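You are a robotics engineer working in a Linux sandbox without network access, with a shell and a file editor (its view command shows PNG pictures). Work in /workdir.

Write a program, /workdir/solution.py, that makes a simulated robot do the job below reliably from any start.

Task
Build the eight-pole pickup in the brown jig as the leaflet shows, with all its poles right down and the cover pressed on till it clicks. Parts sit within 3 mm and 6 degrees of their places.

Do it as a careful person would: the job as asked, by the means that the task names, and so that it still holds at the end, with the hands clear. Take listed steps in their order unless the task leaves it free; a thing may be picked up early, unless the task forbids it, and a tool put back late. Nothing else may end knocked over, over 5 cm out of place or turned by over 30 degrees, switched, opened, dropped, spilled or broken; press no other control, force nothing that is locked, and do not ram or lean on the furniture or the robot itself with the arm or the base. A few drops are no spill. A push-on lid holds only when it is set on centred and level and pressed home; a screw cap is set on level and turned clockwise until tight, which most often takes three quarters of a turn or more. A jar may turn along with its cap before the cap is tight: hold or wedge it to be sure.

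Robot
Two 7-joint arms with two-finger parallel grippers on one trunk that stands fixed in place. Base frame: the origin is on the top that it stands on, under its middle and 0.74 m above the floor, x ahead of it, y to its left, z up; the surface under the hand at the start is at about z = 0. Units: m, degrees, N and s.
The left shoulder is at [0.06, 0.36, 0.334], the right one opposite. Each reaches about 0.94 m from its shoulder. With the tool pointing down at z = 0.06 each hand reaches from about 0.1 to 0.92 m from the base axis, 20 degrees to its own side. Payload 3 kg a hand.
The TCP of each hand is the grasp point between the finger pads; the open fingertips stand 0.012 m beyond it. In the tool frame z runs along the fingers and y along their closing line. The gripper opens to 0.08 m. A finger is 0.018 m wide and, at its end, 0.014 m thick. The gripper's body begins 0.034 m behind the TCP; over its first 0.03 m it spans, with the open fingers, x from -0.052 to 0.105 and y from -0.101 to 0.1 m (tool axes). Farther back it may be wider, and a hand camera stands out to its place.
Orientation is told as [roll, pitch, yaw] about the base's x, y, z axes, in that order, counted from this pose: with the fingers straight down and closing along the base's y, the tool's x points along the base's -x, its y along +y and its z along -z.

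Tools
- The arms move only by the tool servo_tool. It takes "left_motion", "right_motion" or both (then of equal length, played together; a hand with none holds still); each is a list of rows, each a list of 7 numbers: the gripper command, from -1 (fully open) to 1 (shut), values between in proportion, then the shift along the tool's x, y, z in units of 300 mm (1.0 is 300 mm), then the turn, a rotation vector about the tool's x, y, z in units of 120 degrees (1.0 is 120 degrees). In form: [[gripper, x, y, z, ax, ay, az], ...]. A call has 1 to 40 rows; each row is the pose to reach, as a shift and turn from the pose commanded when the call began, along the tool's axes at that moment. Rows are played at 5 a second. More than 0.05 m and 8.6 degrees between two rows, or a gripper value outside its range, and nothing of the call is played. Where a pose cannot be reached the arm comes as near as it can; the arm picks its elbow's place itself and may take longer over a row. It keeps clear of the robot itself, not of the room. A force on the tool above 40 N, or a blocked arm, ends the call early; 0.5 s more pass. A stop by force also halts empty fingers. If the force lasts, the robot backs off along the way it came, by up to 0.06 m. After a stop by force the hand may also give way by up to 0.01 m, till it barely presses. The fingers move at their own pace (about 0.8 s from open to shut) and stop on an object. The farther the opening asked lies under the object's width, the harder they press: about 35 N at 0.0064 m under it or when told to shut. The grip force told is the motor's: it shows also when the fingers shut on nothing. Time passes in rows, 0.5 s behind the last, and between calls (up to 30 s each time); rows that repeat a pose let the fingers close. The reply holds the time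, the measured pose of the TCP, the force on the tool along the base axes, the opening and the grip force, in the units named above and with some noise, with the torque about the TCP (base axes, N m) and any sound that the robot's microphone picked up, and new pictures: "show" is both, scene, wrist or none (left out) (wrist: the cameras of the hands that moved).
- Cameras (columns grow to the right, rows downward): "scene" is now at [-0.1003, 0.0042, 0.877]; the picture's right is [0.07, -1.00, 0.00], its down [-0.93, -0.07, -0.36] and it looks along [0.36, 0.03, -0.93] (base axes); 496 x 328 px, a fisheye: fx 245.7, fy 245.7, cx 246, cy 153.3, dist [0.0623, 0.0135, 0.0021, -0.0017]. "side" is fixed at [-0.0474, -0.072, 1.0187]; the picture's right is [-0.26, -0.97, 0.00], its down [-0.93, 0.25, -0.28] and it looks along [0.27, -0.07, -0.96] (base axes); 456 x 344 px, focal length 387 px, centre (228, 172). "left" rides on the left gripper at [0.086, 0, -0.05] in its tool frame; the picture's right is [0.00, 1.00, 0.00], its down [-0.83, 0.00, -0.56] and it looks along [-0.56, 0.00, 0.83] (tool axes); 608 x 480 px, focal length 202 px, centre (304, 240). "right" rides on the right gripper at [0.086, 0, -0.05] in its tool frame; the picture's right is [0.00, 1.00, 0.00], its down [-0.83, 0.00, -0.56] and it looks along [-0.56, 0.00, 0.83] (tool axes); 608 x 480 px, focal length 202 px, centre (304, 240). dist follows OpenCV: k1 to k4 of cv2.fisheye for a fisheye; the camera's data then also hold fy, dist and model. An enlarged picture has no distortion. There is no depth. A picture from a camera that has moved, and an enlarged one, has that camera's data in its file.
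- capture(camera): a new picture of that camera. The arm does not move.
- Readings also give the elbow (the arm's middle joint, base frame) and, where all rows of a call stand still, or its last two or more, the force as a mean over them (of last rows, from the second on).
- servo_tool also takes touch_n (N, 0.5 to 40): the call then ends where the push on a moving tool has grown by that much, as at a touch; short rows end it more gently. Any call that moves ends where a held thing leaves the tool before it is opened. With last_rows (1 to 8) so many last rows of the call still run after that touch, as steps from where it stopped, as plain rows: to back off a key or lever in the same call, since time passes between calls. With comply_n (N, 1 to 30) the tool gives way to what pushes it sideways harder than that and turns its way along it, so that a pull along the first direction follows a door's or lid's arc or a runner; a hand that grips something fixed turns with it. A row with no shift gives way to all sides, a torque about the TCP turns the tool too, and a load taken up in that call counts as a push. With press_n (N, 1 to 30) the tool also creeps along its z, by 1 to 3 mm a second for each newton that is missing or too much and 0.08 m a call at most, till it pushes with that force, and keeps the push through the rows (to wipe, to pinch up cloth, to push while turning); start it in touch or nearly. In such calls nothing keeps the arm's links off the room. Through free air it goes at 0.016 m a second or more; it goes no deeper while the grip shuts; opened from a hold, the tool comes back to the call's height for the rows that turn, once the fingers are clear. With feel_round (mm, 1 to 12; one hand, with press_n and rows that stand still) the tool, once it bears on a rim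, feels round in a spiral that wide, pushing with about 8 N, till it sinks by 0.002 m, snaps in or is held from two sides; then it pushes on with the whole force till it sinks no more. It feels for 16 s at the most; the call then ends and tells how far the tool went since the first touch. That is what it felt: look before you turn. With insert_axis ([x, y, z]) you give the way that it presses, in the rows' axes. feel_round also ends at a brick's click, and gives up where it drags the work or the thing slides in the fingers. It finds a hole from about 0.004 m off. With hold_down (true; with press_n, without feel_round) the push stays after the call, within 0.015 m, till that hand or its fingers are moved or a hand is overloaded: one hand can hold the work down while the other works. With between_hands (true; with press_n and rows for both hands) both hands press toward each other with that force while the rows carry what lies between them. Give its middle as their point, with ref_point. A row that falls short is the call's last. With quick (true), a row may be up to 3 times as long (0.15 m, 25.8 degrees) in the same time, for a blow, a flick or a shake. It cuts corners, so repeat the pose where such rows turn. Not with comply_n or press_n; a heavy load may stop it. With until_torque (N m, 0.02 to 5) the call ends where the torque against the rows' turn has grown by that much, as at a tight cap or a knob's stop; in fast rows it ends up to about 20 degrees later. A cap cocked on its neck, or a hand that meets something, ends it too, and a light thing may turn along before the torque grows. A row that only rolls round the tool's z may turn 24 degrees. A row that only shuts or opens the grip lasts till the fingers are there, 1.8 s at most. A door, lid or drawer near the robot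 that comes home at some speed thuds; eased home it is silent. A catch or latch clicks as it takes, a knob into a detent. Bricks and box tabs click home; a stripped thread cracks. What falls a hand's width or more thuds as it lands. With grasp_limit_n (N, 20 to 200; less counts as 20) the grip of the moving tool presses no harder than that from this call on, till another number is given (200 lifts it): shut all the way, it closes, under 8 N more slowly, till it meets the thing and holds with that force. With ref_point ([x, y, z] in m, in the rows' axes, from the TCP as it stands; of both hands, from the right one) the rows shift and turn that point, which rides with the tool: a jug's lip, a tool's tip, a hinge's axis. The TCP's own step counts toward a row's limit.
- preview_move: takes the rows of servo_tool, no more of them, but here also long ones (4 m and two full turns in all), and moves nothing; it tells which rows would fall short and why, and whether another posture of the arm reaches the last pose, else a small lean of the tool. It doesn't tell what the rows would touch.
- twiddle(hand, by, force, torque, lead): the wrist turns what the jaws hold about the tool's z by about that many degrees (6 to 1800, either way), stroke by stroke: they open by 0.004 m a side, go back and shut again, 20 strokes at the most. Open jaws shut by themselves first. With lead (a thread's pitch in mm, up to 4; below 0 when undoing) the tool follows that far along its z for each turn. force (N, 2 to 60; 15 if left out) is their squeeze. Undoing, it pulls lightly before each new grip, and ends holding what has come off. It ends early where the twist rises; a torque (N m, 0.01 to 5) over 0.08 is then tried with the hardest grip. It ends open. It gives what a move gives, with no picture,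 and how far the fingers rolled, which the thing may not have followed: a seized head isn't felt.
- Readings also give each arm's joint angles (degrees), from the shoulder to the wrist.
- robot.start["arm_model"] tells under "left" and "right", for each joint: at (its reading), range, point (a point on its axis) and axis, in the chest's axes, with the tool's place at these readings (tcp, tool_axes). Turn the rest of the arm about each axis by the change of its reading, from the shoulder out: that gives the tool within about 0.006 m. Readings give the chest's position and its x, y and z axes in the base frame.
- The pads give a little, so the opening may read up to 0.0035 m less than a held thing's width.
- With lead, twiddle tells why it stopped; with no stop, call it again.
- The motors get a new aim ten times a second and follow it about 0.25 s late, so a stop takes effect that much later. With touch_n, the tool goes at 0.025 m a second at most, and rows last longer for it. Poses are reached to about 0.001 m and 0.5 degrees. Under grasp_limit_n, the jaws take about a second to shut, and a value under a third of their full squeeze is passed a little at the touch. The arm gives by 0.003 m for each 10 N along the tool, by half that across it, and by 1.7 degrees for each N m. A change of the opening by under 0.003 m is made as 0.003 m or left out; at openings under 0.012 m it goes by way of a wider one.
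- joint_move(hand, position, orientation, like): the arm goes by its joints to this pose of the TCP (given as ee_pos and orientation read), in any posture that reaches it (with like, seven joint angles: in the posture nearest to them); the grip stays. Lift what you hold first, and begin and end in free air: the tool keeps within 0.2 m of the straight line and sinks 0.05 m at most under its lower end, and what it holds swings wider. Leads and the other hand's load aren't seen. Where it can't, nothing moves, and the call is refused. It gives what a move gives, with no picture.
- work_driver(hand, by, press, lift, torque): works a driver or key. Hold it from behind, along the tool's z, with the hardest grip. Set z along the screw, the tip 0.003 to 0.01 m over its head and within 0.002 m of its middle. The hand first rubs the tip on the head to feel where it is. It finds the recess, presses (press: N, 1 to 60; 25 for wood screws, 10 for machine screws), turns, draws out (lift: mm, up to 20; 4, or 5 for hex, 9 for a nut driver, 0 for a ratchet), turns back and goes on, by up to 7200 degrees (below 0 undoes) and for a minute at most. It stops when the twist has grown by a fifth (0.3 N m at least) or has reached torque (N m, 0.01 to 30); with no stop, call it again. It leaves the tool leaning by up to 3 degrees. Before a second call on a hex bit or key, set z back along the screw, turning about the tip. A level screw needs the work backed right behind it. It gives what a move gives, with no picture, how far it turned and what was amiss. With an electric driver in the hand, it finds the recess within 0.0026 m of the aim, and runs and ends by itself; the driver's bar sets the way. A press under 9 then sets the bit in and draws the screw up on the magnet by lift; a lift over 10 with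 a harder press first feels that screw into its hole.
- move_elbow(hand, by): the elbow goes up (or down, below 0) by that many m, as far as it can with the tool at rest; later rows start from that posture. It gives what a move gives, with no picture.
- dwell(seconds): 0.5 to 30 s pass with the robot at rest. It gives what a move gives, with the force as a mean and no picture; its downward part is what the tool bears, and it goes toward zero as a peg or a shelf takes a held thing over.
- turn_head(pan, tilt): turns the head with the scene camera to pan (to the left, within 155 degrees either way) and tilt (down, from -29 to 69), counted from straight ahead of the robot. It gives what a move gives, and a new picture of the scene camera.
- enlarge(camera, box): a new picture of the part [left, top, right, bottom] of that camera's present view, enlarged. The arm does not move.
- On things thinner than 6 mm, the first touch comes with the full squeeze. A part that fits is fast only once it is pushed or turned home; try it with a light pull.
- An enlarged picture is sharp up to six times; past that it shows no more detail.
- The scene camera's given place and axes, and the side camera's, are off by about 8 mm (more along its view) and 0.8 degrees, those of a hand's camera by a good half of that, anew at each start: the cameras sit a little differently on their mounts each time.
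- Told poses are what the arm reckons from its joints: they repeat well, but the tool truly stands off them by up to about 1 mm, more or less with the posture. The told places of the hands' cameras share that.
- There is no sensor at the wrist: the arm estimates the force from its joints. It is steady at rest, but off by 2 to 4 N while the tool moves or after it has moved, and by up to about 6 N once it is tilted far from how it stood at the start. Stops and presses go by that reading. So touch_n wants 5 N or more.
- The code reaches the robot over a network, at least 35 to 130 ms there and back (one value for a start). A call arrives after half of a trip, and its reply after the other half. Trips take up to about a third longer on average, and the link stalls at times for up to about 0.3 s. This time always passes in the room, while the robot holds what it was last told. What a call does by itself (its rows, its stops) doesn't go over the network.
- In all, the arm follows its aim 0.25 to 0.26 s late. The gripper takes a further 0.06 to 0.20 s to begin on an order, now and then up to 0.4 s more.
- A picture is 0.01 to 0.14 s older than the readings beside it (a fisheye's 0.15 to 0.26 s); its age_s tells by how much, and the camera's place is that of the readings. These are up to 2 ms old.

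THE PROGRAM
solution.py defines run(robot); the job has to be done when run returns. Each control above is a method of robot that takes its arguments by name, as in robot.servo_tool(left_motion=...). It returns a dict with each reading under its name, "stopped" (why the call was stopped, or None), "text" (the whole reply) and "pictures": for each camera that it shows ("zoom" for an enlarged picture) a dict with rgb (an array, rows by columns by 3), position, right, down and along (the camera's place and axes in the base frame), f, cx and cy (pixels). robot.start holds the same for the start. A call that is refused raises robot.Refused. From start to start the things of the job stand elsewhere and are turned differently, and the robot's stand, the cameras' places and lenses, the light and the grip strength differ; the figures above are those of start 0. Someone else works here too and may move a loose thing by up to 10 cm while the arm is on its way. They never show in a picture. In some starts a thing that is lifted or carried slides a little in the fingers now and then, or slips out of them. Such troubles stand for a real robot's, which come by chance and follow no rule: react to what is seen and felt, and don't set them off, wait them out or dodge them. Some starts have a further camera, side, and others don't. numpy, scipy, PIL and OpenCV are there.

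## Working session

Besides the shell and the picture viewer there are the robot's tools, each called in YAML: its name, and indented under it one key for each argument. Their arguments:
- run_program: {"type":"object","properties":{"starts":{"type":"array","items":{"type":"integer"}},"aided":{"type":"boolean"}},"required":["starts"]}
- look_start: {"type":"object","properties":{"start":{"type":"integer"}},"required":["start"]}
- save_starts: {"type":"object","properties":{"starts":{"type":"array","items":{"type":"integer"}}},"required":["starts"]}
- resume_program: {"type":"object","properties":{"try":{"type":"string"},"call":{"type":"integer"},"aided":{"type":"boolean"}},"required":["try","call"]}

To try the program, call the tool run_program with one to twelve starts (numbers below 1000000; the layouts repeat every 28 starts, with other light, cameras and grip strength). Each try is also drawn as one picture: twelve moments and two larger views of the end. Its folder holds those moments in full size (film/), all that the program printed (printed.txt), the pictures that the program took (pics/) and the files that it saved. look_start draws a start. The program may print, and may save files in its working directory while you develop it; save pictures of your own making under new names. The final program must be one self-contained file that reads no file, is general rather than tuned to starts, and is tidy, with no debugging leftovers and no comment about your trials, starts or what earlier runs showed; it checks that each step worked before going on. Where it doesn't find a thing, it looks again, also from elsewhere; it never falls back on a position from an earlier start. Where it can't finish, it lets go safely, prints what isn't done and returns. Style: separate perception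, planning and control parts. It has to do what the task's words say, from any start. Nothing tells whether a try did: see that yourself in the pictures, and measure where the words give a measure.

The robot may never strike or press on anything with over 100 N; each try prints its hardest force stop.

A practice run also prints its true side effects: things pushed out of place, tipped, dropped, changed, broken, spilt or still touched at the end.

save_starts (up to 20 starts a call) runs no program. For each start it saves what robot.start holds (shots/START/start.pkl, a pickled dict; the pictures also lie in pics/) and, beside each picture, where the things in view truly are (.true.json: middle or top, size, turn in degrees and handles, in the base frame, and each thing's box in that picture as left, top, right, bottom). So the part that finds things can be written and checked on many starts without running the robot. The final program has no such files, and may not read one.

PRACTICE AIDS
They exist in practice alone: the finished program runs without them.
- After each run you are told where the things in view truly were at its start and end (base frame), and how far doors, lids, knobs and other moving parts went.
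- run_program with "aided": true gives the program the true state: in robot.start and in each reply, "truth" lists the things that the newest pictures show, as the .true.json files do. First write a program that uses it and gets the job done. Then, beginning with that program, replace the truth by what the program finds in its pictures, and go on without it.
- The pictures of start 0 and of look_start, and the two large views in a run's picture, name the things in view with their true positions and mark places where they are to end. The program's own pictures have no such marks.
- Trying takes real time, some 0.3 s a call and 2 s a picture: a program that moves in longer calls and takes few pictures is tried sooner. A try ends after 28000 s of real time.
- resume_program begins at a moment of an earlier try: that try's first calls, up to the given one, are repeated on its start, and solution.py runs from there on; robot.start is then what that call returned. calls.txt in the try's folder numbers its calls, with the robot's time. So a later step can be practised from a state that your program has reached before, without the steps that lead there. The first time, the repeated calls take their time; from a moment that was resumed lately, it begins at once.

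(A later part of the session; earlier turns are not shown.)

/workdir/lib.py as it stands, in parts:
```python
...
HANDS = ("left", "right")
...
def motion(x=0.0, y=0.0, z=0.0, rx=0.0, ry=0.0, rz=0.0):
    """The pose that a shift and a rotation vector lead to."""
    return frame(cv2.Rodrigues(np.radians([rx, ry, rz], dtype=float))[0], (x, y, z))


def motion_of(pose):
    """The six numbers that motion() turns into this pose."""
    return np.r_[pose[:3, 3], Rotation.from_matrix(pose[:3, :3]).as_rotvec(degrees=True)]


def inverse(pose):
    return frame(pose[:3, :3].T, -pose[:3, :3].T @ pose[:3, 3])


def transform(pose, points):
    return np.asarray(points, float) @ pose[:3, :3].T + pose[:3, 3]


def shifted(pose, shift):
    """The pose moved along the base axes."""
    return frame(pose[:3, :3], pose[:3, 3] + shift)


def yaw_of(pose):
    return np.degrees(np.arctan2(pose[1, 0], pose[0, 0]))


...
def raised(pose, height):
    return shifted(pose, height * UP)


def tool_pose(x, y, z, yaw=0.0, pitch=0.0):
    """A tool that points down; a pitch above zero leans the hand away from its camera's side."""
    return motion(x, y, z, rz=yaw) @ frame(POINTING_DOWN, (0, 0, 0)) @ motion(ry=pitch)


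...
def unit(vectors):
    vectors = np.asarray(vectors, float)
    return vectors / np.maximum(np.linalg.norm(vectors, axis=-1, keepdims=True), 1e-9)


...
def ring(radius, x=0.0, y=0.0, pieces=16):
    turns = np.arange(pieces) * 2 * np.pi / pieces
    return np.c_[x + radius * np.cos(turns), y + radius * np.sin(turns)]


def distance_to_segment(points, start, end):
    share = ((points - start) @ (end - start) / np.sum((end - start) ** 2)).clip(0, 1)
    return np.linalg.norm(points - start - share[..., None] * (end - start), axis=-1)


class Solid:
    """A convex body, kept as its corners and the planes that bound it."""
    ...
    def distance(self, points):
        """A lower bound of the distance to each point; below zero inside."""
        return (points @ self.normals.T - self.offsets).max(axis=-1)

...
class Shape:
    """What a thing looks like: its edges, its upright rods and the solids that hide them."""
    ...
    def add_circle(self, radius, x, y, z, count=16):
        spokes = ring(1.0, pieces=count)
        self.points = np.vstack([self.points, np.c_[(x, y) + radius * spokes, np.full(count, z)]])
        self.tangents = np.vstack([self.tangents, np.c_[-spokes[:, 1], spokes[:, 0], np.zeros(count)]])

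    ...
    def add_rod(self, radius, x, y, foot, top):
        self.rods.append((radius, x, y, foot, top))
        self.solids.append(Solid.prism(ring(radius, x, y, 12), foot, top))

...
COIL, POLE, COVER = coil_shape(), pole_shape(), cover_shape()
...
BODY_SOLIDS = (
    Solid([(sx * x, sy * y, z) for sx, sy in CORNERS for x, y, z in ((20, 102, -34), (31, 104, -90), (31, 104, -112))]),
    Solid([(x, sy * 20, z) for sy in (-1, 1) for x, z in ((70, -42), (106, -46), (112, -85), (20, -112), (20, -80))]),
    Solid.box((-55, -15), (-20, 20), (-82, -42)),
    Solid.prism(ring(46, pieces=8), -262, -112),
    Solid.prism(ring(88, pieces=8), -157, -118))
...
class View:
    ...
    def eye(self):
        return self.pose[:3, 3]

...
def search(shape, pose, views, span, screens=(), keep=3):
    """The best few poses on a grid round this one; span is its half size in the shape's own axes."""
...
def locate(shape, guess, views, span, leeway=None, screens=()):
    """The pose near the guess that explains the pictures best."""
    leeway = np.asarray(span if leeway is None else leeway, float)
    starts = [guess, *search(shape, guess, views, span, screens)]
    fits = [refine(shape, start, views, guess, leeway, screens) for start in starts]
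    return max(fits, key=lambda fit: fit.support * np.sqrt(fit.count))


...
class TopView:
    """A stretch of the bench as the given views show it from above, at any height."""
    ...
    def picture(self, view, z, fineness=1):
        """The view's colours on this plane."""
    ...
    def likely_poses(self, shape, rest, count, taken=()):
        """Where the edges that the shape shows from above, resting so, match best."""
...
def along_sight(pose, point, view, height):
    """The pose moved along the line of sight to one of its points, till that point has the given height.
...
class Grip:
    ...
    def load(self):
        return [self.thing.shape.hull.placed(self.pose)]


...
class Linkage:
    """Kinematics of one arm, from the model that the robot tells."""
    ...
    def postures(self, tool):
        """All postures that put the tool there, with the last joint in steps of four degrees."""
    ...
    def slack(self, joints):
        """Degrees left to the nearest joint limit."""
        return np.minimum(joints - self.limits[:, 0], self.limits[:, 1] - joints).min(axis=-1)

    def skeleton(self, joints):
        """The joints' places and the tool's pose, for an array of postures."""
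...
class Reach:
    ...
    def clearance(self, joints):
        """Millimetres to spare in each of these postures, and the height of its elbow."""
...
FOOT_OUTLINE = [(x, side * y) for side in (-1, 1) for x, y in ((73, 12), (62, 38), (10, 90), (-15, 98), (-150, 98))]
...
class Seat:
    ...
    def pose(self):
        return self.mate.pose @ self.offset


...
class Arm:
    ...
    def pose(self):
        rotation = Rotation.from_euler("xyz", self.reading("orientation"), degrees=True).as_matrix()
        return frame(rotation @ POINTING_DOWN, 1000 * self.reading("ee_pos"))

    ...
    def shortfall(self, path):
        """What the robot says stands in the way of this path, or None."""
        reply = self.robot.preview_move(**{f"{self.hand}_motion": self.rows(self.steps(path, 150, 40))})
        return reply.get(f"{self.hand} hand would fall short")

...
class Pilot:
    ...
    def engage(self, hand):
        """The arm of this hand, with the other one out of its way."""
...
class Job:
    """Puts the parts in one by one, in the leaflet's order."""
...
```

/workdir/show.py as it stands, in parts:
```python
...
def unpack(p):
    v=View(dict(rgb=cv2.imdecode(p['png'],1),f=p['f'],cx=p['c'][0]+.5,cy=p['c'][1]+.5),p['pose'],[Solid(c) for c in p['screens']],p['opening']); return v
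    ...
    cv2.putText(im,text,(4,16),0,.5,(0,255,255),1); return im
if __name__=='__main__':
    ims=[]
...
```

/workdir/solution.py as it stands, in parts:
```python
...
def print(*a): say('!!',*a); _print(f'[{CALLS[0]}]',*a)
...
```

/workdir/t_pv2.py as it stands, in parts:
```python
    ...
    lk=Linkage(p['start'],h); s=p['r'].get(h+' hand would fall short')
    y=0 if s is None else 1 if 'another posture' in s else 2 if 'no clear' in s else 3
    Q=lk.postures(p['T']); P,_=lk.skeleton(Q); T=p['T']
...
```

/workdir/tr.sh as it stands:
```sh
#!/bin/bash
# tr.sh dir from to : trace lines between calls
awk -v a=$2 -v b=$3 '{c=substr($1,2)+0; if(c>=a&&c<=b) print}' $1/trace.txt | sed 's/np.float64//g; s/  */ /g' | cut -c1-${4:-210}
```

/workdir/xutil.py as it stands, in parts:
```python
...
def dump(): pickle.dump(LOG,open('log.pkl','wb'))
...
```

```bash
cd /workdir && grep "SURVEY" runs/018_start16/trace.txt | tail -1 | cut -c1-900; grep "MOVE" runs/018_start16/trace.txt | cut -c1-150; echo; ./tr.sh runs/018_start13 68 75 200;  ./tr.sh runs/018_start17 72 79 200; grep SURVEY runs/018_start1[37]/trace.txt | grep -o "('magnet[^)]*)"; echo; ./tr.sh runs/018_start15 232 250 200; ./tr.sh runs/018_start15 336 342 200
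```

```text
[285] SURVEY True (325.20,-194.98,0.00) yaw 90.08 tilt [ 0.   -0.01] [('cover', 331.0, -59.0, 8.0, 0.54), ('pole', 250.0, -257.0, 12.0, 0.73), ('pole', 302.0, -304.0, 12.0, 0.69), ('pole', 169.0, -182.0, 12.0, 0.63), ('pole', 219.0, -181.0, 12.0, 0.63), ('pole', 387.0, -298.0, 12.0, 0.6), ('pole', 374.0, -195.0, 12.0, 0.59), ('pole', 375.0, -131.0, 12.0, 0.58), ('pole', 462.0, -82.0, 12.0, 0.53), ('rack', 427.0, -250.0, 4.0, 0.68), ('box', 225.0, -460.0, 18.0, 0.55), ('box', 300.0, -575.0, 17.0, 0.64), ('leaflet', 503.0, -721.0, 132.0, 0.49), ('leaflet', 583.0, -169.0, 132.0, 0.53)]
[45] MOVE baseplate ('left', 'baseplate', 'seat', 0.5, '[ 204.  -54.   13. -148.   -0.]', np.float64(57.6), '[ 325. -196.   27.  -90.    0.]')
[64] MOVE magnet ('left', 'magnet', 'seat', 1.0, '[ 300. -397.   17.  159.   10.]', np.float64(22.8), '[ 325. -196.   33.  -90.   10.]')
[83] MOVE coil ('left', 'coil', 'seat', 4.1, '[ 114. -203.   21.   22.   20.]', np.float64(33.5), '[ 314. -216.   43.  -90.   20.]')
[143] MOVE coil None
[179] MOVE coil None
[215] MOVE coil None
[249] MOVE coil None
[285] MOVE coil None

[69] l follow t=76 [ 279.8 -100.1 330.6 0.2 -0.1] err [-0.2 -0.1 0.6] F [-2. 0.7 1. ] w 53.5 
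[70] l jump t=79 [454. 444. 426. -0. -1.] True q [-11. -29. -1. 134. -0. 74. -12.] dq 1 w 53.5 
[71] r jump t=82 [ 350. -500. 330. -0. 15.] True q [-24. -32. 1. 148. -5. 78. -21.] dq 0 w 79.9 
[73] r follow t=84 [ 363.9 -388. 55.1 32.6 20.2] err [-0.28 0.56 0.22] F [ 1.8 -1.4 -1.7] w 23.3 
[73] arrived q [-14. 8. 10. 160. -26. 32. -12.] planned [ 14. 16. -16. 159. -17. 23. -17.] clear [54.]
[74] sighting magnet sup 0.03 n 169 moved [ 3.63 -1.58 -0.05 -0. 0. 3.16] f 836
[74] !! Setback: the magnet is not where it was.
[72] r jump t=82 [ 300. -216. 400. 46. 0.] True q [ 30. -52. 0. 152. 0. 80. -15.] dq 1 w 80.0 
[73] r jump t=84 [ 431. -323. 349. 50. 8.] True q [ 19. -37. -2. 155. -34. 59. -14.] dq 1 w 80.0 
[74] r jump t=86 [ 472. -406. 192. 98. 29.] True q [ 3. -12. -10. 159. -94. 23. -11.] dq 2 w 80.0 
[75] r jump t=88 [ 208. -399. 54. 131. -10.] True q [ -16. 14. -17. 164. -150. -14. -14.] dq 5 w 80.0 
[77] r follow t=89 [ 208. -398.3 54. 131. -10.1] err [ 0.26 -0.14 0.11] F [ 4.5 1.9 -1.5] w 16.6 
[77] arrived q [ -15. 14. -18. 164. -150. -14. -13.] planned [ -32. 23. -1. 161. -152. -7. -13.] clear [6.]
[78] sighting magnet sup 0.03 n 126 moved [-3.51 -0.33 -0.23 0. -0. 2.23] f 1096
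[78] !! Setback: the magnet is not where it was.
[79] r jump t=91 [ 394. -412. 105. 112. 19.] True q [ -6. -1. -12. 161. -116. 7. -13.] dq 1 w 16.6 
('magnet', 357.0, -393.0, 3.0, 0.65)
('magnet', 320.0, -345.0, 3.0, 0.62)
('magnet', 193.0, -381.0, 3.0, 0.63)
('magnet', 275.0, -373.0, 3.0, 0.74)

[233] l follow t=283 [ 313.7 -206.2 76.8 -30.4 -0.3] err [0.34 0.1 0.3 ] F [ 0.3 0.5 -0.2] w 8.4 
[233] arrived q [ 84. 35. -18. 111. 18. 36. 24.] planned [ 67. 37. -1. 110. 1. 33. 35.] clear [94.]
[234] sighting jig sup 0.40 n 407 moved [ 0.08 0.2 0.25 0. 0.01 -0.03] f 487
[235] sighting coil sup 0.38 n 186 moved [-0.17 0.34 0.2 0. 0. -0.08] f 827
[235] fit pole sup 0.29 n 49 moved [-0.32 -0.06 0.15 -0.06 0.27 -0. ] f 827
[236] l follow t=285 [ 313.5 -206.2 76.7 -30.4 -0.3] err [0.11 0.09 0.17] F [ 0.3 0.5 -0.2] w 8.4 
[238] l follow t=286 [ 242.9 -200.5 77. -45. -0. ] err [-0.18 -0.45 0.5 ] F [0.3 0.4 1.7] w 8.4 
[238] arrived q [ 86. 31. -14. 118. 13. 33. 18.] planned [ 72. 37. 0. 116. -0. 27. 27.] clear [41.]
[239] fit pole sup 0.38 n 49 moved [-0.69 -0.19 0.31 -0.15 0.55 -0. ] f 1100
[240] l follow t=290 [ 243.4 -200.5 27. -45. -0. ] err [ 0.32 -0.45 1.7 ] F [-0.8 0.9 0.4] w 8.4 {'touch_n': 6.0} NO stopped in row 14 (left hand): the force on the tool changed by as much as was aske
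[241] l follow t=292 [ 243.4 -200.5 26.9 -45. -0. ] err [ 0. 0. -0.1] F [-0.8 0.9 -0.1] w 20.1 
[242] l follow t=293 [ 243. -200.3 60.4 -45. -0. ] err [-0.4 0.2 -0.34] F [-0.1 -0.2 0.1] w 20.1 
[242] !! Setback: the pole does not show in the fingers.
[242] MOVE pole ('left', 'pole', 'seat', 0.1, '[ 243. -200. 27. -60. 0.]', (20.5), '[ 314. -206. 43. -45. -0.]')
[244] l follow t=296 [ 243.3 -200.5 60.6 -60. 0. ] err [ 0.13 -0.31 -0.1 ] F [-0.8 -0.2 0.6] w 20.1 
[244] arrived q [ 82. 32. -10. 118. 10. 31. 5.] planned [ 73. 37. -1. 117. 1. 27. 11.] clear [36.]
[245] sighting pole sup 0.41 n 97 moved [-0.15 -0.02 0.05 0. 0. -0. ] f 1211
[246] l follow t=298 [ 243. -200.1 39.8 -59.9 0. ] err [-0.09 0.01 0.3 ] F [-1.6 0.9 0.5] w 20.1 
[247] l follow t=300 [ 242.8 -200.2 27.9 -59.9 0. ] err [-0.29 -0.09 0.9 ] F [ 0.1 -0.3 1.2] w 20.1 {'touch_n': 8.0} 
[248] l follow t=302 [ 242.9 -200.2 27.9 -59.9 0.3] err [-0.12 -0.07 0.68] F [-0.3 0.2 0.6] w 8.4 
[249] fit pole sup 0.43 n 49 moved [-0.22 -0.03 0.51 -0.01 0.03 0. ] f 1211
[250] l follow t=304 [ 243.4 -200.1 76.5 -59.9 0.1] err [ 0.38 0.03 -0.6 ] F [-0.6 0.7 -0.8] w 8.4 
[336] l follow t=396 [ 336.6 -206.3 69.7 -59.8 0. ] err [-0.12 -0.28 -0.18] F [-0.5 0.3 1. ] w 16.4 
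[337] sighting jig sup 0.56 n 485 moved [-0.22 -0.22 -0.41 0. 0. -0.01] f 339
[338] sighting coil sup 0.41 n 123 moved [-0.05 0.18 0.06 -0. -0. -0.02] f 1165
[338] seated_fit pole sup 0.67 n 46 moved [-0.42 -0.04 -0. -0. 0. -0. ] f 1165
[338] SITS pole True rel [-0.34 -0.25 0. ]
[338] MOVE pole ('left', 'pole', 'seat', 0.4, '[166. -7. 28. -60. 10.]', (20.5), '[ 337. -225. 45. -60. 10.]')
[340] l follow t=400 [165.9 -6.6 62.3 -60.3 9.9] err [0.14 0.59 0.2 ] F [1.3 1.6 0.5] w 20.5 
[340] arrived q [ 83. 12. -8. 152. 10. 26. 5.] planned [ 68. 18. 5. 151. 2. 21. 11.] clear [23.]
[341] sighting pole sup 0.30 n 97 moved [-0.39 0.02 0.02 0. 0. 0. ] f 1211
[341] !! Setback: the pole is not where it was.
```

```bash
cd /workdir && cat lib.py > solution.py && cat >> solution.py <<'EOF'

import pickle
def run(robot):
    job=Job(robot); P=job.pilot; out=[]
    rng=np.random.default_rng(int(abs(robot.start['left_ee_pos'][0])*1e4))
    for hand,count in (('left',700),('right',450)):
        arm=P.engage(hand); rc=job.planner.reach[hand]; n=0
        while n<count:
            r,az=rng.uniform(110,300),np.radians(rng.uniform(-25 if hand=='left' else -70,100))
            st=(60+r*np.cos(az),-360+r*np.sin(az),rng.choice([16,22,28,28,60,80]),rng.uniform(-180,180),rng.choice([0,0,10,-10,20,-20,30,-27,40,-33]))
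            tool=tool_pose(*st); q=arm.linkage.postures(tool); q=q[(arm.linkage.slack(q)>4)&(q[:,3]>37)]
            if not len(q): continue
            sp=rc.clearance(q)[0].max()
            if not -12<sp<(40 if hand=='left' else 30) : continue
            n+=1
            out.append((hand,st,sp,arm.shortfall([raised(tool,40),tool])))
    pickle.dump(out,open('pv.pkl','wb'))
EOF
OMP_NUM_THREADS=1 python - <<'EOF'
from show import *
L=[e for e in load('runs/018_start16') if e['tag']=='survey']
e=L[0]; vs=[unpack(p) for p in e['close']]
top=TopView(vs,(290,-490),(470,-330),0.5)
ims=[top.picture(v,12)[::-1,::-1,::-1].copy() for v in vs]
cv2.imwrite('v/a.png',np.hstack(ims))
T=motion(375,-407,0,rz=106)
for e in L[:3]:
    vs=[unpack(p) for p in e['close']]
    f=locate(COIL,T,vs,(3,3,0,0,0,2),(2,2,.5,.02,.02,3)); print(f.support,f.count,len(COIL.points),f.pose[:3,3],e['jig'][:3,3])
    top=TopView(vs,(50,e['jig'][1,3]-225),(510,e['jig'][1,3]+225),2.0)
    print([(*p[:2,3].round(),round(yaw_of(p))) for p in top.likely_poses(COIL,np.eye(4),6)])
EOF
```

```text
0.6161542333307356 1342 468 [ 374.31 -407.06    0.01] [ 324.61 -195.52    0.  ]
[(np.float64(96.0), np.float64(-211.0), 21), (np.float64(468.0), np.float64(-247.0), 90), (np.float64(468.0), np.float64(-237.0), 90), (np.float64(468.0), np.float64(-259.0), 90), (np.float64(150.0), np.float64(-99.0), 90), (np.float64(468.0), np.float64(-263.0), 90)]
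0.6709437617851972 1347 468 [ 374.76 -406.3    -0.11] [ 325.2  -194.98    0.  ]
[(np.float64(150.0), np.float64(-78.0), 90), (np.float64(468.0), np.float64(-246.0), 90), (np.float64(468.0), np.float64(-228.0), 90), (np.float64(468.0), np.float64(-258.0), 90), (np.float64(468.0), np.float64(-234.0), 90), (np.float64(468.0), np.float64(-266.0), 90)]
0.5717607658915216 1343 468 [ 375.05 -406.51   -0.22] [ 325.2  -194.98    0.  ]
[(np.float64(150.0), np.float64(-82.0), 90), (np.float64(150.0), np.float64(-76.0), 90), (np.float64(470.0), np.float64(-238.0), 90), (np.float64(470.0), np.float64(-230.0), 90), (np.float64(470.0), np.float64(-254.0), 90), (np.float64(470.0), np.float64(-264.0), 90)]
```

View /workdir/v/a.png

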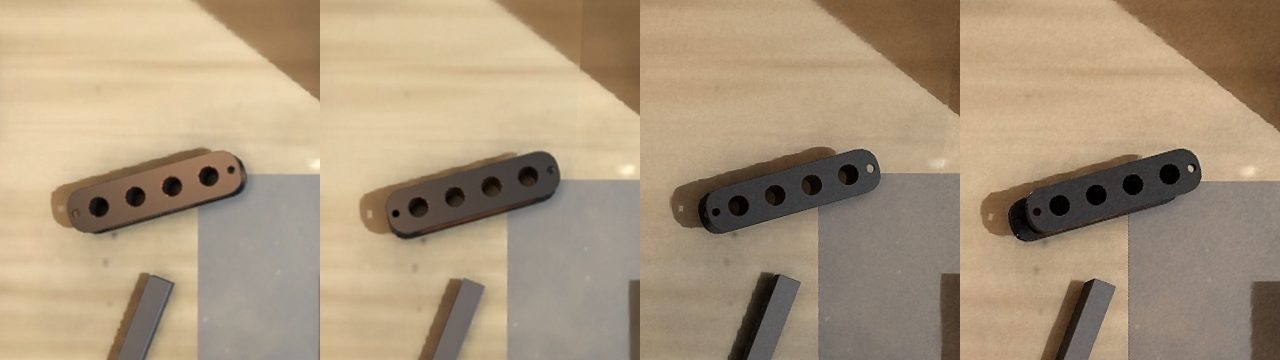

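run_program:
  starts: [0,1]

```text
start 0: the program ran to its end; ended at 75 s after 1156 calls; force stops 0; side effects: none; picture: runs/019_start0/film.png
truly, at the start (base frame, m): brass baseplate middle [0.246, -0.26, 0.009], turned 130.0 degrees; flat ceramic magnet middle [0.143, -0.117, 0.003], turned -122.0 degrees; wound copper coil middle [0.225, -0.043, 0.006], turned 2.0 degrees; wound copper coil middle [0.111, -0.219, 0.006], turned 71.0 degrees; steel pole piece middle [0.341, -0.415, 0.012], turned -29.0 degrees; steel pole piece middle [0.435, -0.035, 0.012], turned -109.0 degrees; steel pole piece middle [0.454, -0.104, 0.012], turned 95.0 degrees; steel pole piece middle [0.281, -0.369, 0.012], turned 123.0 degrees; steel pole piece middle [0.346, -0.313, 0.012], turned 35.0 degrees; steel pole piece middle [0.389, -0.189, 0.012], turned -40.0 degrees; cream pickup cover middle [0.34, -0.066, 0.008], turned -6.0 degrees; boxed tuner set middle [0.3, -0.575, 0.017], turned -90.0 degrees; pickup leaflet middle [0.581, -0.15, 0.133], turned -90.0 degrees; carton leaflet middle [0.504, -0.72, 0.133], turned -90.0 degrees; boxed knob set middle [0.3, -0.7, 0.015], turned -90.0 degrees; boxed pickup middle [0.225, -0.46, 0.018], turned 0.0 degrees
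truly, at the end (base frame, m): brass baseplate middle [0.246, -0.26, 0.009], turned 130.0 degrees; flat ceramic magnet middle [0.143, -0.117, 0.003], turned -122.0 degrees; wound copper coil middle [0.225, -0.043, 0.006], turned 2.0 degrees; wound copper coil middle [0.111, -0.219, 0.006], turned 71.0 degrees; steel pole piece middle [0.341, -0.415, 0.012], turned -29.0 degrees; steel pole piece middle [0.435, -0.035, 0.012], turned -109.0 degrees; steel pole piece middle [0.454, -0.104, 0.012], turned 95.0 degrees; steel pole piece middle [0.281, -0.369, 0.012], turned 123.0 degrees; steel pole piece middle [0.236, -0.106, 0.012], turned -135.0 degrees; steel pole piece middle [0.346, -0.313, 0.012], turned 35.0 degrees; steel pole piece middle [0.167, -0.177, 0.012], turned 176.0 degrees; steel pole piece middle [0.389, -0.189, 0.012], turned -40.0 degrees; cream pickup cover middle [0.34, -0.066, 0.008], turned -6.0 degrees; boxed tuner set middle [0.3, -0.575, 0.017], turned -90.0 degrees; boxed pickup middle [0.225, -0.46, 0.018], turned 0.0 degrees; carton leaflet middle [0.504, -0.72, 0.133], turned -90.0 degrees
truly, parts that move: brown shipping carton left top flap turns from 90 (shut) to 0 (open) degrees: 0 at the start, 0 to 0 on the way, 0 at the end; brown shipping carton back top flap turns from 90 (shut) to 0 (open) degrees: 0 at the start, 0 to 0 on the way, 0 at the end

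start 1: the program ran to its end; ended at 146 s after 1155 calls; force stops 0; side effects: none; picture: runs/019_start1/film.png
truly, at the start (base frame, m): brass baseplate middle [0.159, -0.109, 0.009], turned -99.0 degrees; flat ceramic magnet middle [0.278, -0.283, 0.003], turned -4.0 degrees; wound copper coil middle [0.208, -0.312, 0.006], turned 83.0 degrees; wound copper coil middle [0.452, -0.091, 0.006], turned -78.0 degrees; steel pole piece middle [0.446, -0.021, 0.012], turned -106.0 degrees; steel pole piece middle [0.408, -0.404, 0.012], turned 10.0 degrees; steel pole piece middle [0.372, -0.166, 0.012], turned -8.0 degrees; steel pole piece middle [0.298, -0.382, 0.012], turned -10.0 degrees; steel pole piece middle [0.381, -0.195, 0.012], turned -68.0 degrees; steel pole piece middle [0.373, -0.234, 0.012], turned 77.0 degrees; cream pickup cover middle [0.329, -0.071, 0.008], turned -120.0 degrees; pickup leaflet middle [0.59, -0.14, 0.133], turned -91.0 degrees; carton leaflet middle [0.504, -0.72, 0.133], turned -90.0 degrees; boxed tuner set middle [0.3, -0.575, 0.017], turned -90.0 degrees; boxed pickup middle [0.225, -0.46, 0.018], turned 0.0 degrees; boxed knob set middle [0.3, -0.7, 0.015], turned -90.0 degrees
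truly, at the end (base frame, m): brass baseplate middle [0.159, -0.109, 0.009], turned -99.0 degrees; flat ceramic magnet middle [0.278, -0.283, 0.003], turned -4.0 degrees; wound copper coil middle [0.208, -0.312, 0.006], turned 83.0 degrees; wound copper coil middle [0.452, -0.091, 0.006], turned -78.0 degrees; steel pole piece middle [0.157, -0.274, 0.012], turned 66.0 degrees; steel pole piece middle [0.446, -0.021, 0.012], turned -106.0 degrees; steel pole piece middle [0.408, -0.404, 0.012], turned 10.0 degrees; steel pole piece middle [0.372, -0.166, 0.012], turned -8.0 degrees; steel pole piece middle [0.298, -0.382, 0.012], turned -10.0 degrees; steel pole piece middle [0.381, -0.195, 0.012], turned -68.0 degrees; steel pole piece middle [0.373, -0.234, 0.012], turned 77.0 degrees; steel pole piece middle [0.182, -0.213, 0.012], turned -31.0 degrees; cream pickup cover middle [0.329, -0.071, 0.008], turned -120.0 degrees; boxed tuner set middle [0.3, -0.575, 0.017], turned -90.0 degrees; boxed pickup middle [0.225, -0.46, 0.018], turned 0.0 degrees; carton leaflet middle [0.504, -0.72, 0.133], turned -90.0 degrees
truly, parts that move: brown shipping carton left top flap turns from 90 (shut) to 0 (open) degrees: 0 at the start, 0 to 0 on the way, 0 at the end
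```

```bash
cd /workdir && cat > t_cl.py <<'EOF'
import pickle,collections,re
from lib import *
np.set_printoptions(suppress=True,precision=1,linewidth=200)
D=sum([pickle.load(open(f'runs/019_start{k}/pv.pkl','rb')) for k in (0,1)],[])
def kind(r):
    if not r: return 'ok'
    why=re.search(r': (.*?);',r).group(1)[:28]; why=re.sub(r'\d(, \d)*','N',why)
    return ('other:' if 'another posture' in r else 'none:' if 'no clear posture' in r else '??:')+why
if __name__=='__main__':
  for h in HANDS:
    print(h,collections.Counter(kind(d[3]) for d in D if d[0]==h).most_common(12))
    for lo in range(-12,40,6):
        ks=[kind(d[3]).split(':')[0] for d in D if d[0]==h and lo<=d[2]<lo+6]
        print('  ',lo,dict(collections.Counter(ks)))
EOF
OMP_NUM_THREADS=1 python t_cl.py
```

```text
left [('ok', 763), ('other:the arm would meet the robot', 275), ('none:the arm would meet the robot', 198), ('other:the arm would meet the other', 88), ('none:the arm would meet the other', 71), ('none:joint N at its end (N is at ', 2), ('none:joint N at its end (N is ', 1), ('other:joint N at its end (N is at ', 1), ('other:joint N at its end (N is ', 1)]
   -12 {'none': 124, 'other': 26, 'ok': 41}
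   -6 {'ok': 70, 'other': 29, 'none': 92}
   0 {'none': 29, 'other': 62, 'ok': 94}
   6 {'ok': 97, 'other': 65, 'none': 13}
   12 {'ok': 120, 'other': 49, 'none': 6}
   18 {'ok': 104, 'other': 30, 'none': 6}
   24 {'other': 32, 'ok': 89, 'none': 2}
   30 {'ok': 93, 'other': 45}
   36 {'ok': 55, 'other': 27}
right [('other:the arm would meet the robot', 428), ('other:joint N at its end (N is ', 204), ('none:the arm would meet the robot', 95), ('ok', 84), ('other:joint N at its end (N is at ', 44), ('none:joint N at its end (N is ', 32), ('none:joint N at its end (N is at ', 13)]
   -12 {'none': 69, 'other': 63, 'ok': 3}
   -6 {'none': 48, 'other': 82, 'ok': 6}
   0 {'other': 103, 'none': 11, 'ok': 4}
   6 {'other': 114, 'none': 2, 'ok': 10}
   12 {'other': 125, 'ok': 23, 'none': 7}
   18 {'other': 95, 'ok': 13, 'none': 1}
   24 {'other': 94, 'ok': 25, 'none': 2}
   30 {}
   36 {}
```

```bash
cd /workdir && cat > t_cl2.py <<'EOF'
from t_cl import *
st=pickle.load(open('shots/0/start.pkl','rb'))
LK={h:Linkage(st,h) for h in HANDS}
pan=np.radians(9); b=np.array([-np.sin(pan),np.cos(pan),0]); S=np.array([60,-360,333.])
col=(np.array([60,-360,0.]),S); 
def edge_pts(s,n=5):
    c=s.corners; return np.vstack([c[i]+(c[j]-c[i])*t for i in range(len(c)) for j in range(i) for t in np.linspace(0,1,n)[:,None]])
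G={'body':edge_pts(BODY_SOLIDS[0]),'cam':edge_pts(BODY_SOLIDS[1],3),'stub':edge_pts(BODY_SOLIDS[2],3),'f130':np.array([[0,0,-130.]]),'f207':np.array([[0,0,-207.],[0,0,-250]])}
for k,az in enumerate(range(0,360,45)): G[f'b{az}']=np.array([[50*np.cos(np.radians(az)),50*np.sin(np.radians(az)),-135]])
rows=[]
for h,s,sp,r in D:
    tool=tool_pose(*s); f={}
    for g,p in G.items():
        p=transform(tool,p); d=distance_to_segment(p,*col)
        lo=p[:,2]<150
        f[g+'_lo']=d[lo].min() if lo.any() else 999; f[g+'_hi']=d[~lo].min() if (~lo).any() else 999
        if h=='left': f[g+'_bul']=distance_to_segment(p,S-75*b,S+75*b).min()
    L=LK[h]; q=L.postures(tool); q=q[(L.slack(q)>0)]
    pl,_=L.skeleton(q); el,wr=pl[:,3],pl[:,5]
    ax=unit(np.cross(pl[:,6]-wr,tool[:3,2]))
    P={'wr':wr[:,None],'wr+':(wr+70*ax)[:,None],'wr-':(wr-70*ax)[:,None],'fa':wr[:,None]+np.array([.3,.6])[:,None]*(el-wr)[:,None]}
    F={}
    for g,p in P.items():
        F[g+'_col']=distance_to_segment(p,*col).min(axis=1)
        if h=='left': F[g+'_bul']=distance_to_segment(p,S-75*b,S+75*b).min(axis=1)
    rows.append((h,kind(r),f,F,s,sp))
pickle.dump(rows,open('/tmp/rows.pkl','wb'))
EOF
OMP_NUM_THREADS=1 python t_cl2.py; cat > t_cl3.py <<'EOF'
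import pickle,numpy as np
rows=pickle.load(open('/tmp/rows.pkl','rb'))
for h in ('left','right'):
    R=[r for r in rows if r[0]==h and not r[1].startswith('none:joint')]; bad=np.array([r[1].startswith('none') for r in R])
    fk=list(R[0][2]); Fk=list(R[0][3]); X=np.array([[r[2][k] for k in fk] for r in R])
    print(h,len(R),bad.sum())
    print({k:np.sort(X[~bad,i])[[0,2,8]].round().tolist() for i,k in enumerate(fk) if not k.startswith('b') or k.startswith('body')})
    print({k:np.sort([r[3][k].max() for r,b in zip(R,bad) if not b])[[0,2,8]].round().tolist() for k in Fk})
    # greedy
    th={};left=np.ones(len(R),bool)
    allf={k:X[:,i] for i,k in enumerate(fk)}; allf.update({k:np.array([r[3][k].max() for r in R]) for k in Fk})
    for it in range(7):
        best=max(((( (v<t)&bad&left).sum()-0.6*((v<t)&~bad&left).sum(),k,t) for k,v in allf.items() for t in range(60,260,2)))
        _,k,t=best; m=(allf[k]<t)&left; print('  ',k,t,'bad',(m&bad).sum(),'good',(m&~bad).sum()); left&=~m
    print('  remaining bad',(left&bad).sum(),'good',(left&~bad).sum())
EOF
python t_cl3.py
```

```text
left 1397 269
{'body_lo': [87.0, 89.0, 92.0], 'body_hi': [90.0, 94.0, 97.0], 'body_bul': [140.0, 145.0, 150.0], 'cam_lo': [89.0, 91.0, 95.0], 'cam_hi': [87.0, 92.0, 98.0], 'cam_bul': [124.0, 143.0, 161.0], 'stub_lo': [98.0, 98.0, 102.0], 'stub_hi': [102.0, 106.0, 116.0], 'stub_bul': [165.0, 169.0, 182.0], 'f130_lo': [154.0, 160.0, 165.0], 'f130_hi': [151.0, 152.0, 160.0], 'f130_bul': [159.0, 175.0, 182.0], 'f207_lo': [999.0, 999.0, 999.0], 'f207_hi': [108.0, 109.0, 118.0], 'f207_bul': [101.0, 102.0, 109.0]}
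{'wr_col': [178.0, 181.0, 193.0], 'wr_bul': [173.0, 179.0, 183.0], 'wr+_col': [210.0, 227.0, 236.0], 'wr+_bul': [156.0, 196.0, 212.0], 'wr-_col': [125.0, 130.0, 135.0], 'wr-_bul': [133.0, 137.0, 145.0], 'fa_col': [214.0, 224.0, 237.0], 'fa_bul': [184.0, 198.0, 207.0]}
   body_lo 98 bad 118 good 41
   stub_lo 100 bad 49 good 4
   cam_lo 98 bad 37 good 20
   f207_bul 104 bad 16 good 2
   wr-_col 124 bad 9 good 0
   b90_lo 142 bad 2 good 0
   f130_bul 174 bad 1 good 0
  remaining bad 37 good 1061
right 855 95
{'body_lo': [87.0, 87.0, 90.0], 'body_hi': [89.0, 93.0, 95.0], 'cam_lo': [87.0, 88.0, 95.0], 'cam_hi': [88.0, 92.0, 103.0], 'stub_lo': [90.0, 94.0, 100.0], 'stub_hi': [105.0, 111.0, 127.0], 'f130_lo': [160.0, 162.0, 165.0], 'f130_hi': [148.0, 156.0, 167.0], 'f207_lo': [999.0, 999.0, 999.0], 'f207_hi': [121.0, 128.0, 137.0]}
{'wr_col': [209.0, 216.0, 226.0], 'wr+_col': [219.0, 236.0, 248.0], 'wr-_col': [226.0, 240.0, 256.0], 'fa_col': [194.0, 196.0, 200.0]}
   body_lo 94 bad 42 good 34
   stub_lo 98 bad 16 good 5
   cam_lo 94 bad 8 good 5
   b315_lo 132 bad 1 good 0
   b0_hi 140 bad 1 good 0
   b270_hi 146 bad 2 good 2
   b135_hi 124 bad 2 good 3
  remaining bad 23 good 711
```

```bash
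cd /workdir && cat > t_cl4.py <<'EOF'
from t_cl import *
rows=pickle.load(open('/tmp/rows.pkl','rb'))
rows=[r for r in rows if not r[1].startswith('none:joint')]
bad=np.array([r[1].startswith('none') for r in rows]); left=np.array([r[0]=='left' for r in rows])
B=BODY_SOLIDS
P=np.vstack([*(B[0].corners*(1,s,1) for s in (1,.5,0)),B[1].corners,B[2].corners]); P=np.unique(P,axis=0); print(len(P))
W=np.array([transform(tool_pose(*r[4]),P) for r in rows])
col=distance_to_segment(W,np.array([60,-360,0.]),np.array([60,-360,333.])).min(axis=1)
up=np.array([min(r[2].get('f207_bul',999)-105,max(r[3]['wr-_col'])-125 if r[0]=='left' else 99) for r in rows])
res=[]
for z1 in (10,40,80,120):
  for r1 in (55,65,75):
   for zt in (140,):
    foot=Solid([*((x+60,y-360,z) for x,y in FOOT_OUTLINE for z in (-50,z1)),*((x,y,zt) for x,y in ring(r1,60,-360)),(-60,-420,zt),(-60,-300,zt)])
    d=foot.distance(W).min(axis=1)
    for m in range(10,45,2):
        for rc in range(80,106,2):
            s=np.minimum(np.minimum(d-m,col-rc),up)
            res.append((((s<0)&~bad).sum()+((s>=0)&bad).sum(),z1,r1,m,rc,((s>=0)&bad).sum(),[int(((s>=k)&bad).sum()) for k in (5,10,15,20)],s))
res.sort(key=lambda r:r[0])
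for r in res[:4]: print(r[:-1])
s=res[0][-1]
for k in np.flatnonzero((s>8)&bad)[:22]: r=rows[k]; print(r[0],r[1],np.array(r[4]).round(),round(s[k]),{g:round(v.max()) for g,v in r[3].items()})
EOF
OMP_NUM_THREADS=1 python t_cl4.py
```

```text
48
(np.int64(213), 10, 55, 10, 94, np.int64(136), [48, 31, 24, 19])
(np.int64(213), 10, 55, 12, 94, np.int64(133), [48, 31, 23, 19])
(np.int64(213), 10, 65, 12, 94, np.int64(131), [48, 30, 23, 19])
(np.int64(214), 10, 55, 14, 94, np.int64(132), [48, 31, 23, 19])
left none:the arm would meet the other [  69. -179.   22.   98.   30.] 16 {'wr_col': 360, 'wr_bul': 335, 'wr+_col': 381, 'wr+_bul': 359, 'wr-_col': 381, 'wr-_bul': 359, 'fa_col': 437, 'fa_bul': 392}
left none:the arm would meet the robot [ 351. -424.   28.  165.   40.] 33 {'wr_col': 198, 'wr_bul': 242, 'wr+_col': 243, 'wr+_bul': 261, 'wr-_col': 158, 'wr-_bul': 239, 'fa_col': 243, 'fa_bul': 238}
left none:the arm would meet the other [ 321. -419.   28.  162.   30.] 28 {'wr_col': 198, 'wr_bul': 233, 'wr+_col': 250, 'wr+_bul': 266, 'wr-_col': 153, 'wr-_bul': 215, 'fa_col': 246, 'fa_bul': 232}
left none:the arm would meet the robot [  85. -155.   60.  112.   30.] 43 {'wr_col': 378, 'wr_bul': 333, 'wr+_col': 400, 'wr+_bul': 357, 'wr-_col': 400, 'wr-_bul': 357, 'fa_col': 456, 'fa_bul': 400}
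left none:the arm would meet the robot [160. -90.  16. 138.  30.] 103 {'wr_col': 424, 'wr_bul': 388, 'wr+_col': 447, 'wr+_bul': 413, 'wr-_col': 447, 'wr-_bul': 413, 'fa_col': 514, 'fa_bul': 462}
left none:the arm would meet the robot [ 164. -121.   28.  120.   40.] 99 {'wr_col': 419, 'wr_bul': 384, 'wr+_col': 398, 'wr+_bul': 386, 'wr-_col': 453, 'wr-_bul': 430, 'fa_col': 530, 'fa_bul': 482}
left none:the arm would meet the robot [ 295. -414.   22.  -28.  -27.] 10 {'wr_col': 198, 'wr_bul': 234, 'wr+_col': 248, 'wr+_bul': 267, 'wr-_col': 156, 'wr-_bul': 214, 'fa_col': 261, 'fa_bul': 248}
left none:the arm would meet the robot [ 189. -290.   80.  164.  -33.] 12 {'wr_col': 282, 'wr_bul': 279, 'wr+_col': 332, 'wr+_bul': 344, 'wr-_col': 235, 'wr-_bul': 217, 'fa_col': 350, 'fa_bul': 319}
left none:the arm would meet the robot [ 328. -411.   28.   -9.  -33.] 20 {'wr_col': 189, 'wr_bul': 225, 'wr+_col': 239, 'wr+_bul': 254, 'wr-_col': 145, 'wr-_bul': 211, 'fa_col': 236, 'fa_bul': 222}
left none:the arm would meet the robot [  73. -147.   22.  148.   10.] 25 {'wr_col': 320, 'wr_bul': 272, 'wr+_col': 345, 'wr+_bul': 295, 'wr-_col': 345, 'wr-_bul': 295, 'fa_col': 412, 'fa_bul': 352}
left none:the arm would meet the robot [  65. -188.   60.  133.   20.] 14 {'wr_col': 312, 'wr_bul': 259, 'wr+_col': 336, 'wr+_bul': 283, 'wr-_col': 336, 'wr-_bul': 284, 'fa_col': 415, 'fa_bul': 354}
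left none:the arm would meet the robot [ 134. -123.   28.  171.   40.] 47 {'wr_col': 349, 'wr_bul': 324, 'wr+_col': 370, 'wr+_bul': 330, 'wr-_col': 373, 'wr-_bul': 348, 'fa_col': 445, 'fa_bul': 395}
right none:the arm would meet the robot [ 288. -332.   60.  -16.  -20.] 10 {'wr_col': 246, 'wr+_col': 275, 'wr-_col': 275, 'fa_col': 209}
right none:the arm would meet the robot [ 125. -146.   80. -139.   20.] 29 {'wr_col': 250, 'wr+_col': 278, 'wr-_col': 278, 'fa_col': 210}
right none:the arm would meet the robot [ 178. -168.   80.   11.  -20.] 11 {'wr_col': 268, 'wr+_col': 296, 'wr-_col': 296, 'fa_col': 226}
right none:the arm would meet the robot [ 183. -494.   60.  105.   10.] 19 {'wr_col': 232, 'wr+_col': 262, 'wr-_col': 262, 'fa_col': 199}
right none:the arm would meet the robot [ 185. -153.   80. -149.   30.] 38 {'wr_col': 236, 'wr+_col': 264, 'wr-_col': 264, 'fa_col': 200}
left none:the arm would meet the robot [  51. -165.   16.  139.   20.] 16 {'wr_col': 333, 'wr_bul': 298, 'wr+_col': 356, 'wr+_bul': 318, 'wr-_col': 357, 'wr-_bul': 322, 'fa_col': 435, 'fa_bul': 380}
left none:the arm would meet the robot [ 122. -187.   60.  107.   40.] 37 {'wr_col': 359, 'wr_bul': 321, 'wr+_col': 363, 'wr+_bul': 340, 'wr-_col': 393, 'wr-_bul': 367, 'fa_col': 471, 'fa_bul': 423}
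left none:the arm would meet the robot [  99. -171.   80.  109.   40.] 45 {'wr_col': 366, 'wr_bul': 316, 'wr+_col': 380, 'wr+_bul': 344, 'wr-_col': 404, 'wr-_bul': 365, 'fa_col': 474, 'fa_bul': 419}
left none:the arm would meet the other [ 269. -423.   22.  145.   20.] 12 {'wr_col': 187, 'wr_bul': 223, 'wr+_col': 245, 'wr+_bul': 266, 'wr-_col': 137, 'wr-_bul': 193, 'fa_col': 237, 'fa_bul': 218}
left none:the arm would meet the other [ 322. -467.   28.  136.   30.] 21 {'wr_col': 208, 'wr_bul': 258, 'wr+_col': 271, 'wr+_bul': 298, 'wr-_col': 146, 'wr-_bul': 231, 'fa_col': 233, 'fa_bul': 236}
```

```bash
cd /workdir && OMP_NUM_THREADS=1 python show.py runs/018_start15 235:1 341 249 235p 341p 249p
```

```text
(no output)
```

View /workdir/v/a.png

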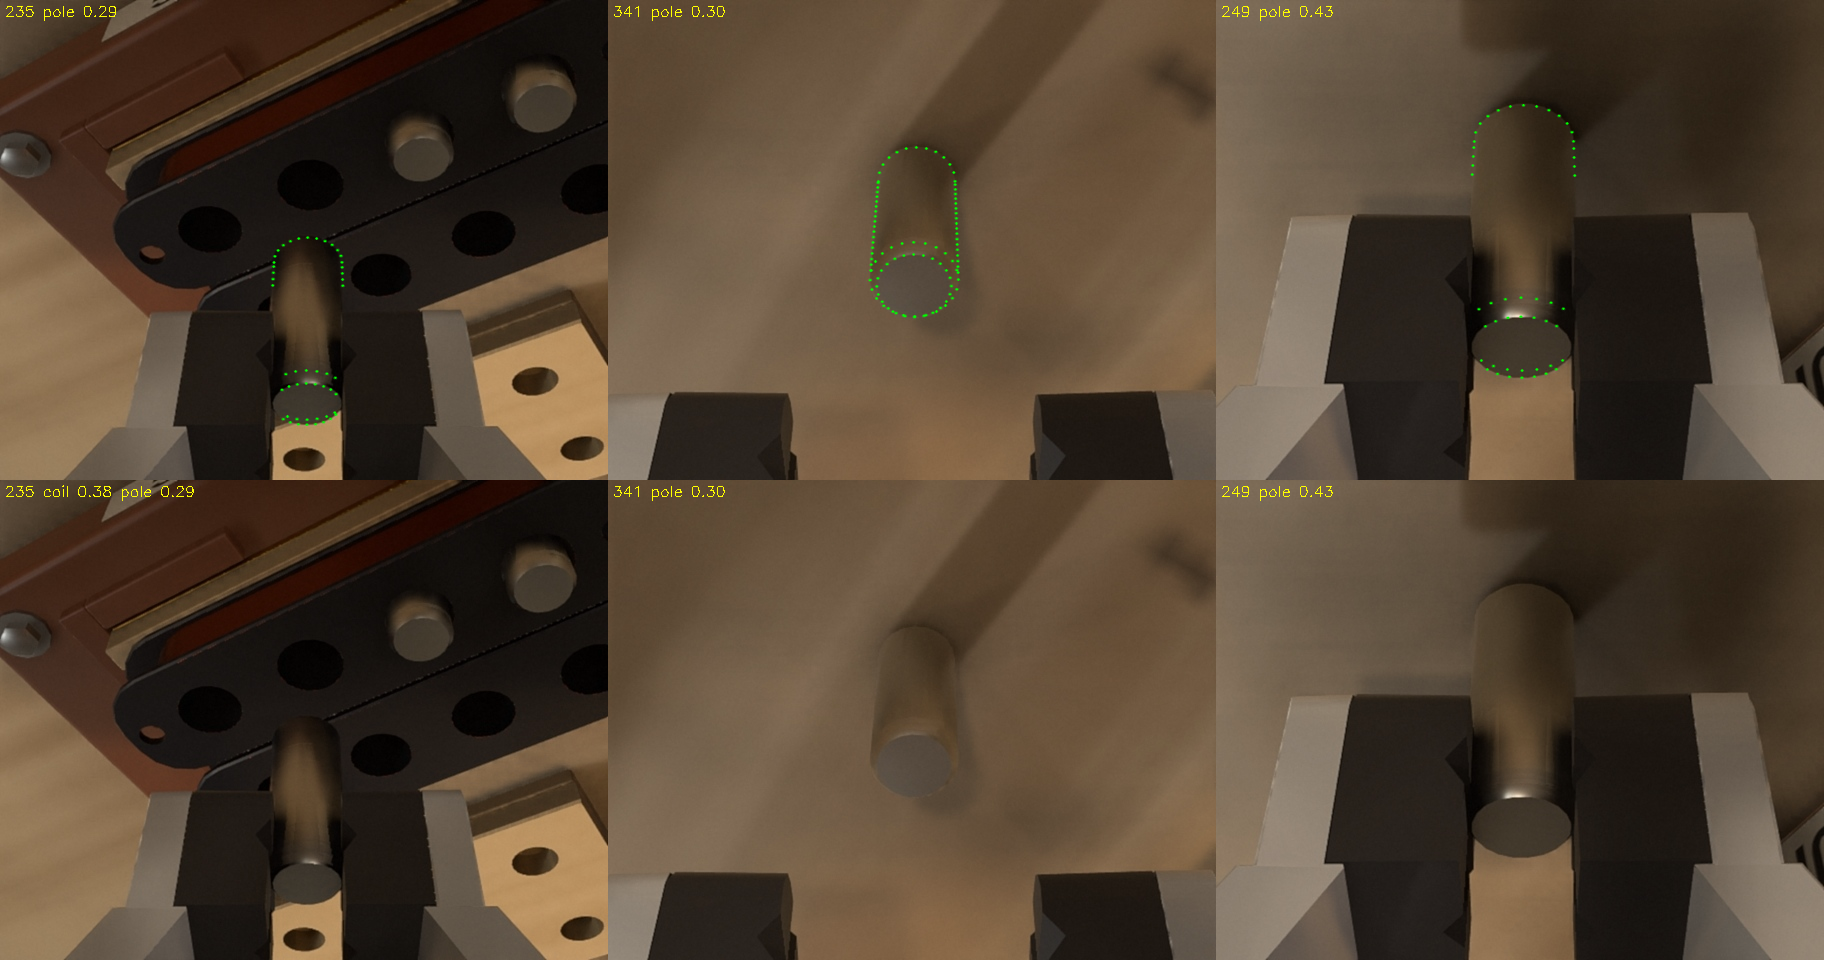

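```bash
cd /workdir && cat > t_pole.py <<'EOF'
import glob
from show import *
def pole(nh,nf,sp):
    s=Shape("pole",(9.5,9.5,24),spacing=sp)
    s.add_rod(4.75,0,0,1.2,22.8); s.add_circle(3.98,0,0,24.0,count=nh); s.add_circle(4.75,0,0,1.2,count=nf); s.hull=POLE.hull
    return s
V={'old':POLE,'a':pole(40,36,2.4),'b':pole(48,48,1.6)}
R={k:{'sighting':[],'fit':[],'neg':[],'d':[]} for k in V}
rng=np.random.default_rng(0)
for d in sorted(glob.glob('runs/018_start*')):
    for e in load(d):
        if e['tag']=='fit' and e['span'][0]==6:
            m=motion_of(inverse(e['guess'])@e['fit']); v=unpack(e['views'][0])
            a=motion_of(inverse(e['guess'])@along_sight(e['fit'],(0,0,0),v,e['guess'][2,3]))
            if abs(a[0])>0.45 or abs(a[4])>1.5: print(d[5:],e['call'],e['shape'],round(e['support'],2),m,a[:3])
        if e.get('shape')=='pole' and e['tag'] in('sighting','fit') and rng.random()<0.6:
            v=unpack(e['views'][0]); sc=[Solid(c) for c in e['screens']]
            for k,S in V.items():
                f=locate(S,e['guess'],[v],e['span'],e['leeway'],sc); R[k][e['tag']].append(f.support)
                R[k]['d'].append(np.linalg.norm(along_sight(f.pose,(0,0,0),v,e['guess'][2,3])[:3,3]-along_sight(e['fit'],(0,0,0),v,e['guess'][2,3])[:3,3]))
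                if e['tag']=='sighting':
                    g=shifted(e['guess'],v.pose[:3,0]*17*(1,1,0)); f=locate(S,g,[v],e['span'],e['leeway'],sc); R[k]['neg'].append(f.support)
for k,r in R.items():
    print(k,{t:np.percentile(x,[0,5,50,95,100]).round(2).tolist() for t,x in r.items()})
EOF
OMP_NUM_THREADS=1 python t_pole.py
```

```text
018_start13 325 pole 0.67 [-0.92  0.04  0.14 -0.01  0.02  0.  ] [-0.58  0.04  0.  ]
018_start15 63 baseplate 0.3 [-0.32  0.15 -1.76  0.03 -4.93  0.02] [-0.48  0.18  0.  ]
018_start15 111 magnet 0.69 [-0.23 -0.01  1.08  0.    2.14  0.04] [ 0.18 -0.03  0.  ]
018_start18 318 cover 0.66 [ 2.66 -0.17 -3.69 -0.67  0.02  0.09] [-2.06 -0.11 -0.01]
018_start19 84 magnet 0.7 [ 0.12  0.01 -1.32 -0.11  0.29 -0.  ] [-0.5  -0.05  0.  ]
018_start20 58 baseplate 0.61 [ 0.45 -0.15  0.05 -0.11  0.03 -0.08] [ 0.56 -0.14  0.  ]
old {'sighting': [0.31, 0.42, 0.53, 0.65, 0.68], 'fit': [0.27, 0.37, 0.5, 0.62, 0.65], 'neg': [0.01, 0.02, 0.05, 0.15, 0.16], 'd': [0.0, 0.0, 0.0, 0.02, 0.39]}
a {'sighting': [0.38, 0.49, 0.62, 0.8, 0.84], 'fit': [0.44, 0.52, 0.67, 0.84, 0.97], 'neg': [0.02, 0.02, 0.05, 0.16, 0.2], 'd': [0.0, 0.01, 0.03, 0.16, 0.37]}
b {'sighting': [0.36, 0.5, 0.63, 0.8, 0.84], 'fit': [0.39, 0.52, 0.67, 0.83, 0.97], 'neg': [0.02, 0.02, 0.05, 0.17, 0.19], 'd': [0.0, 0.0, 0.03, 0.11, 0.4]}
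```

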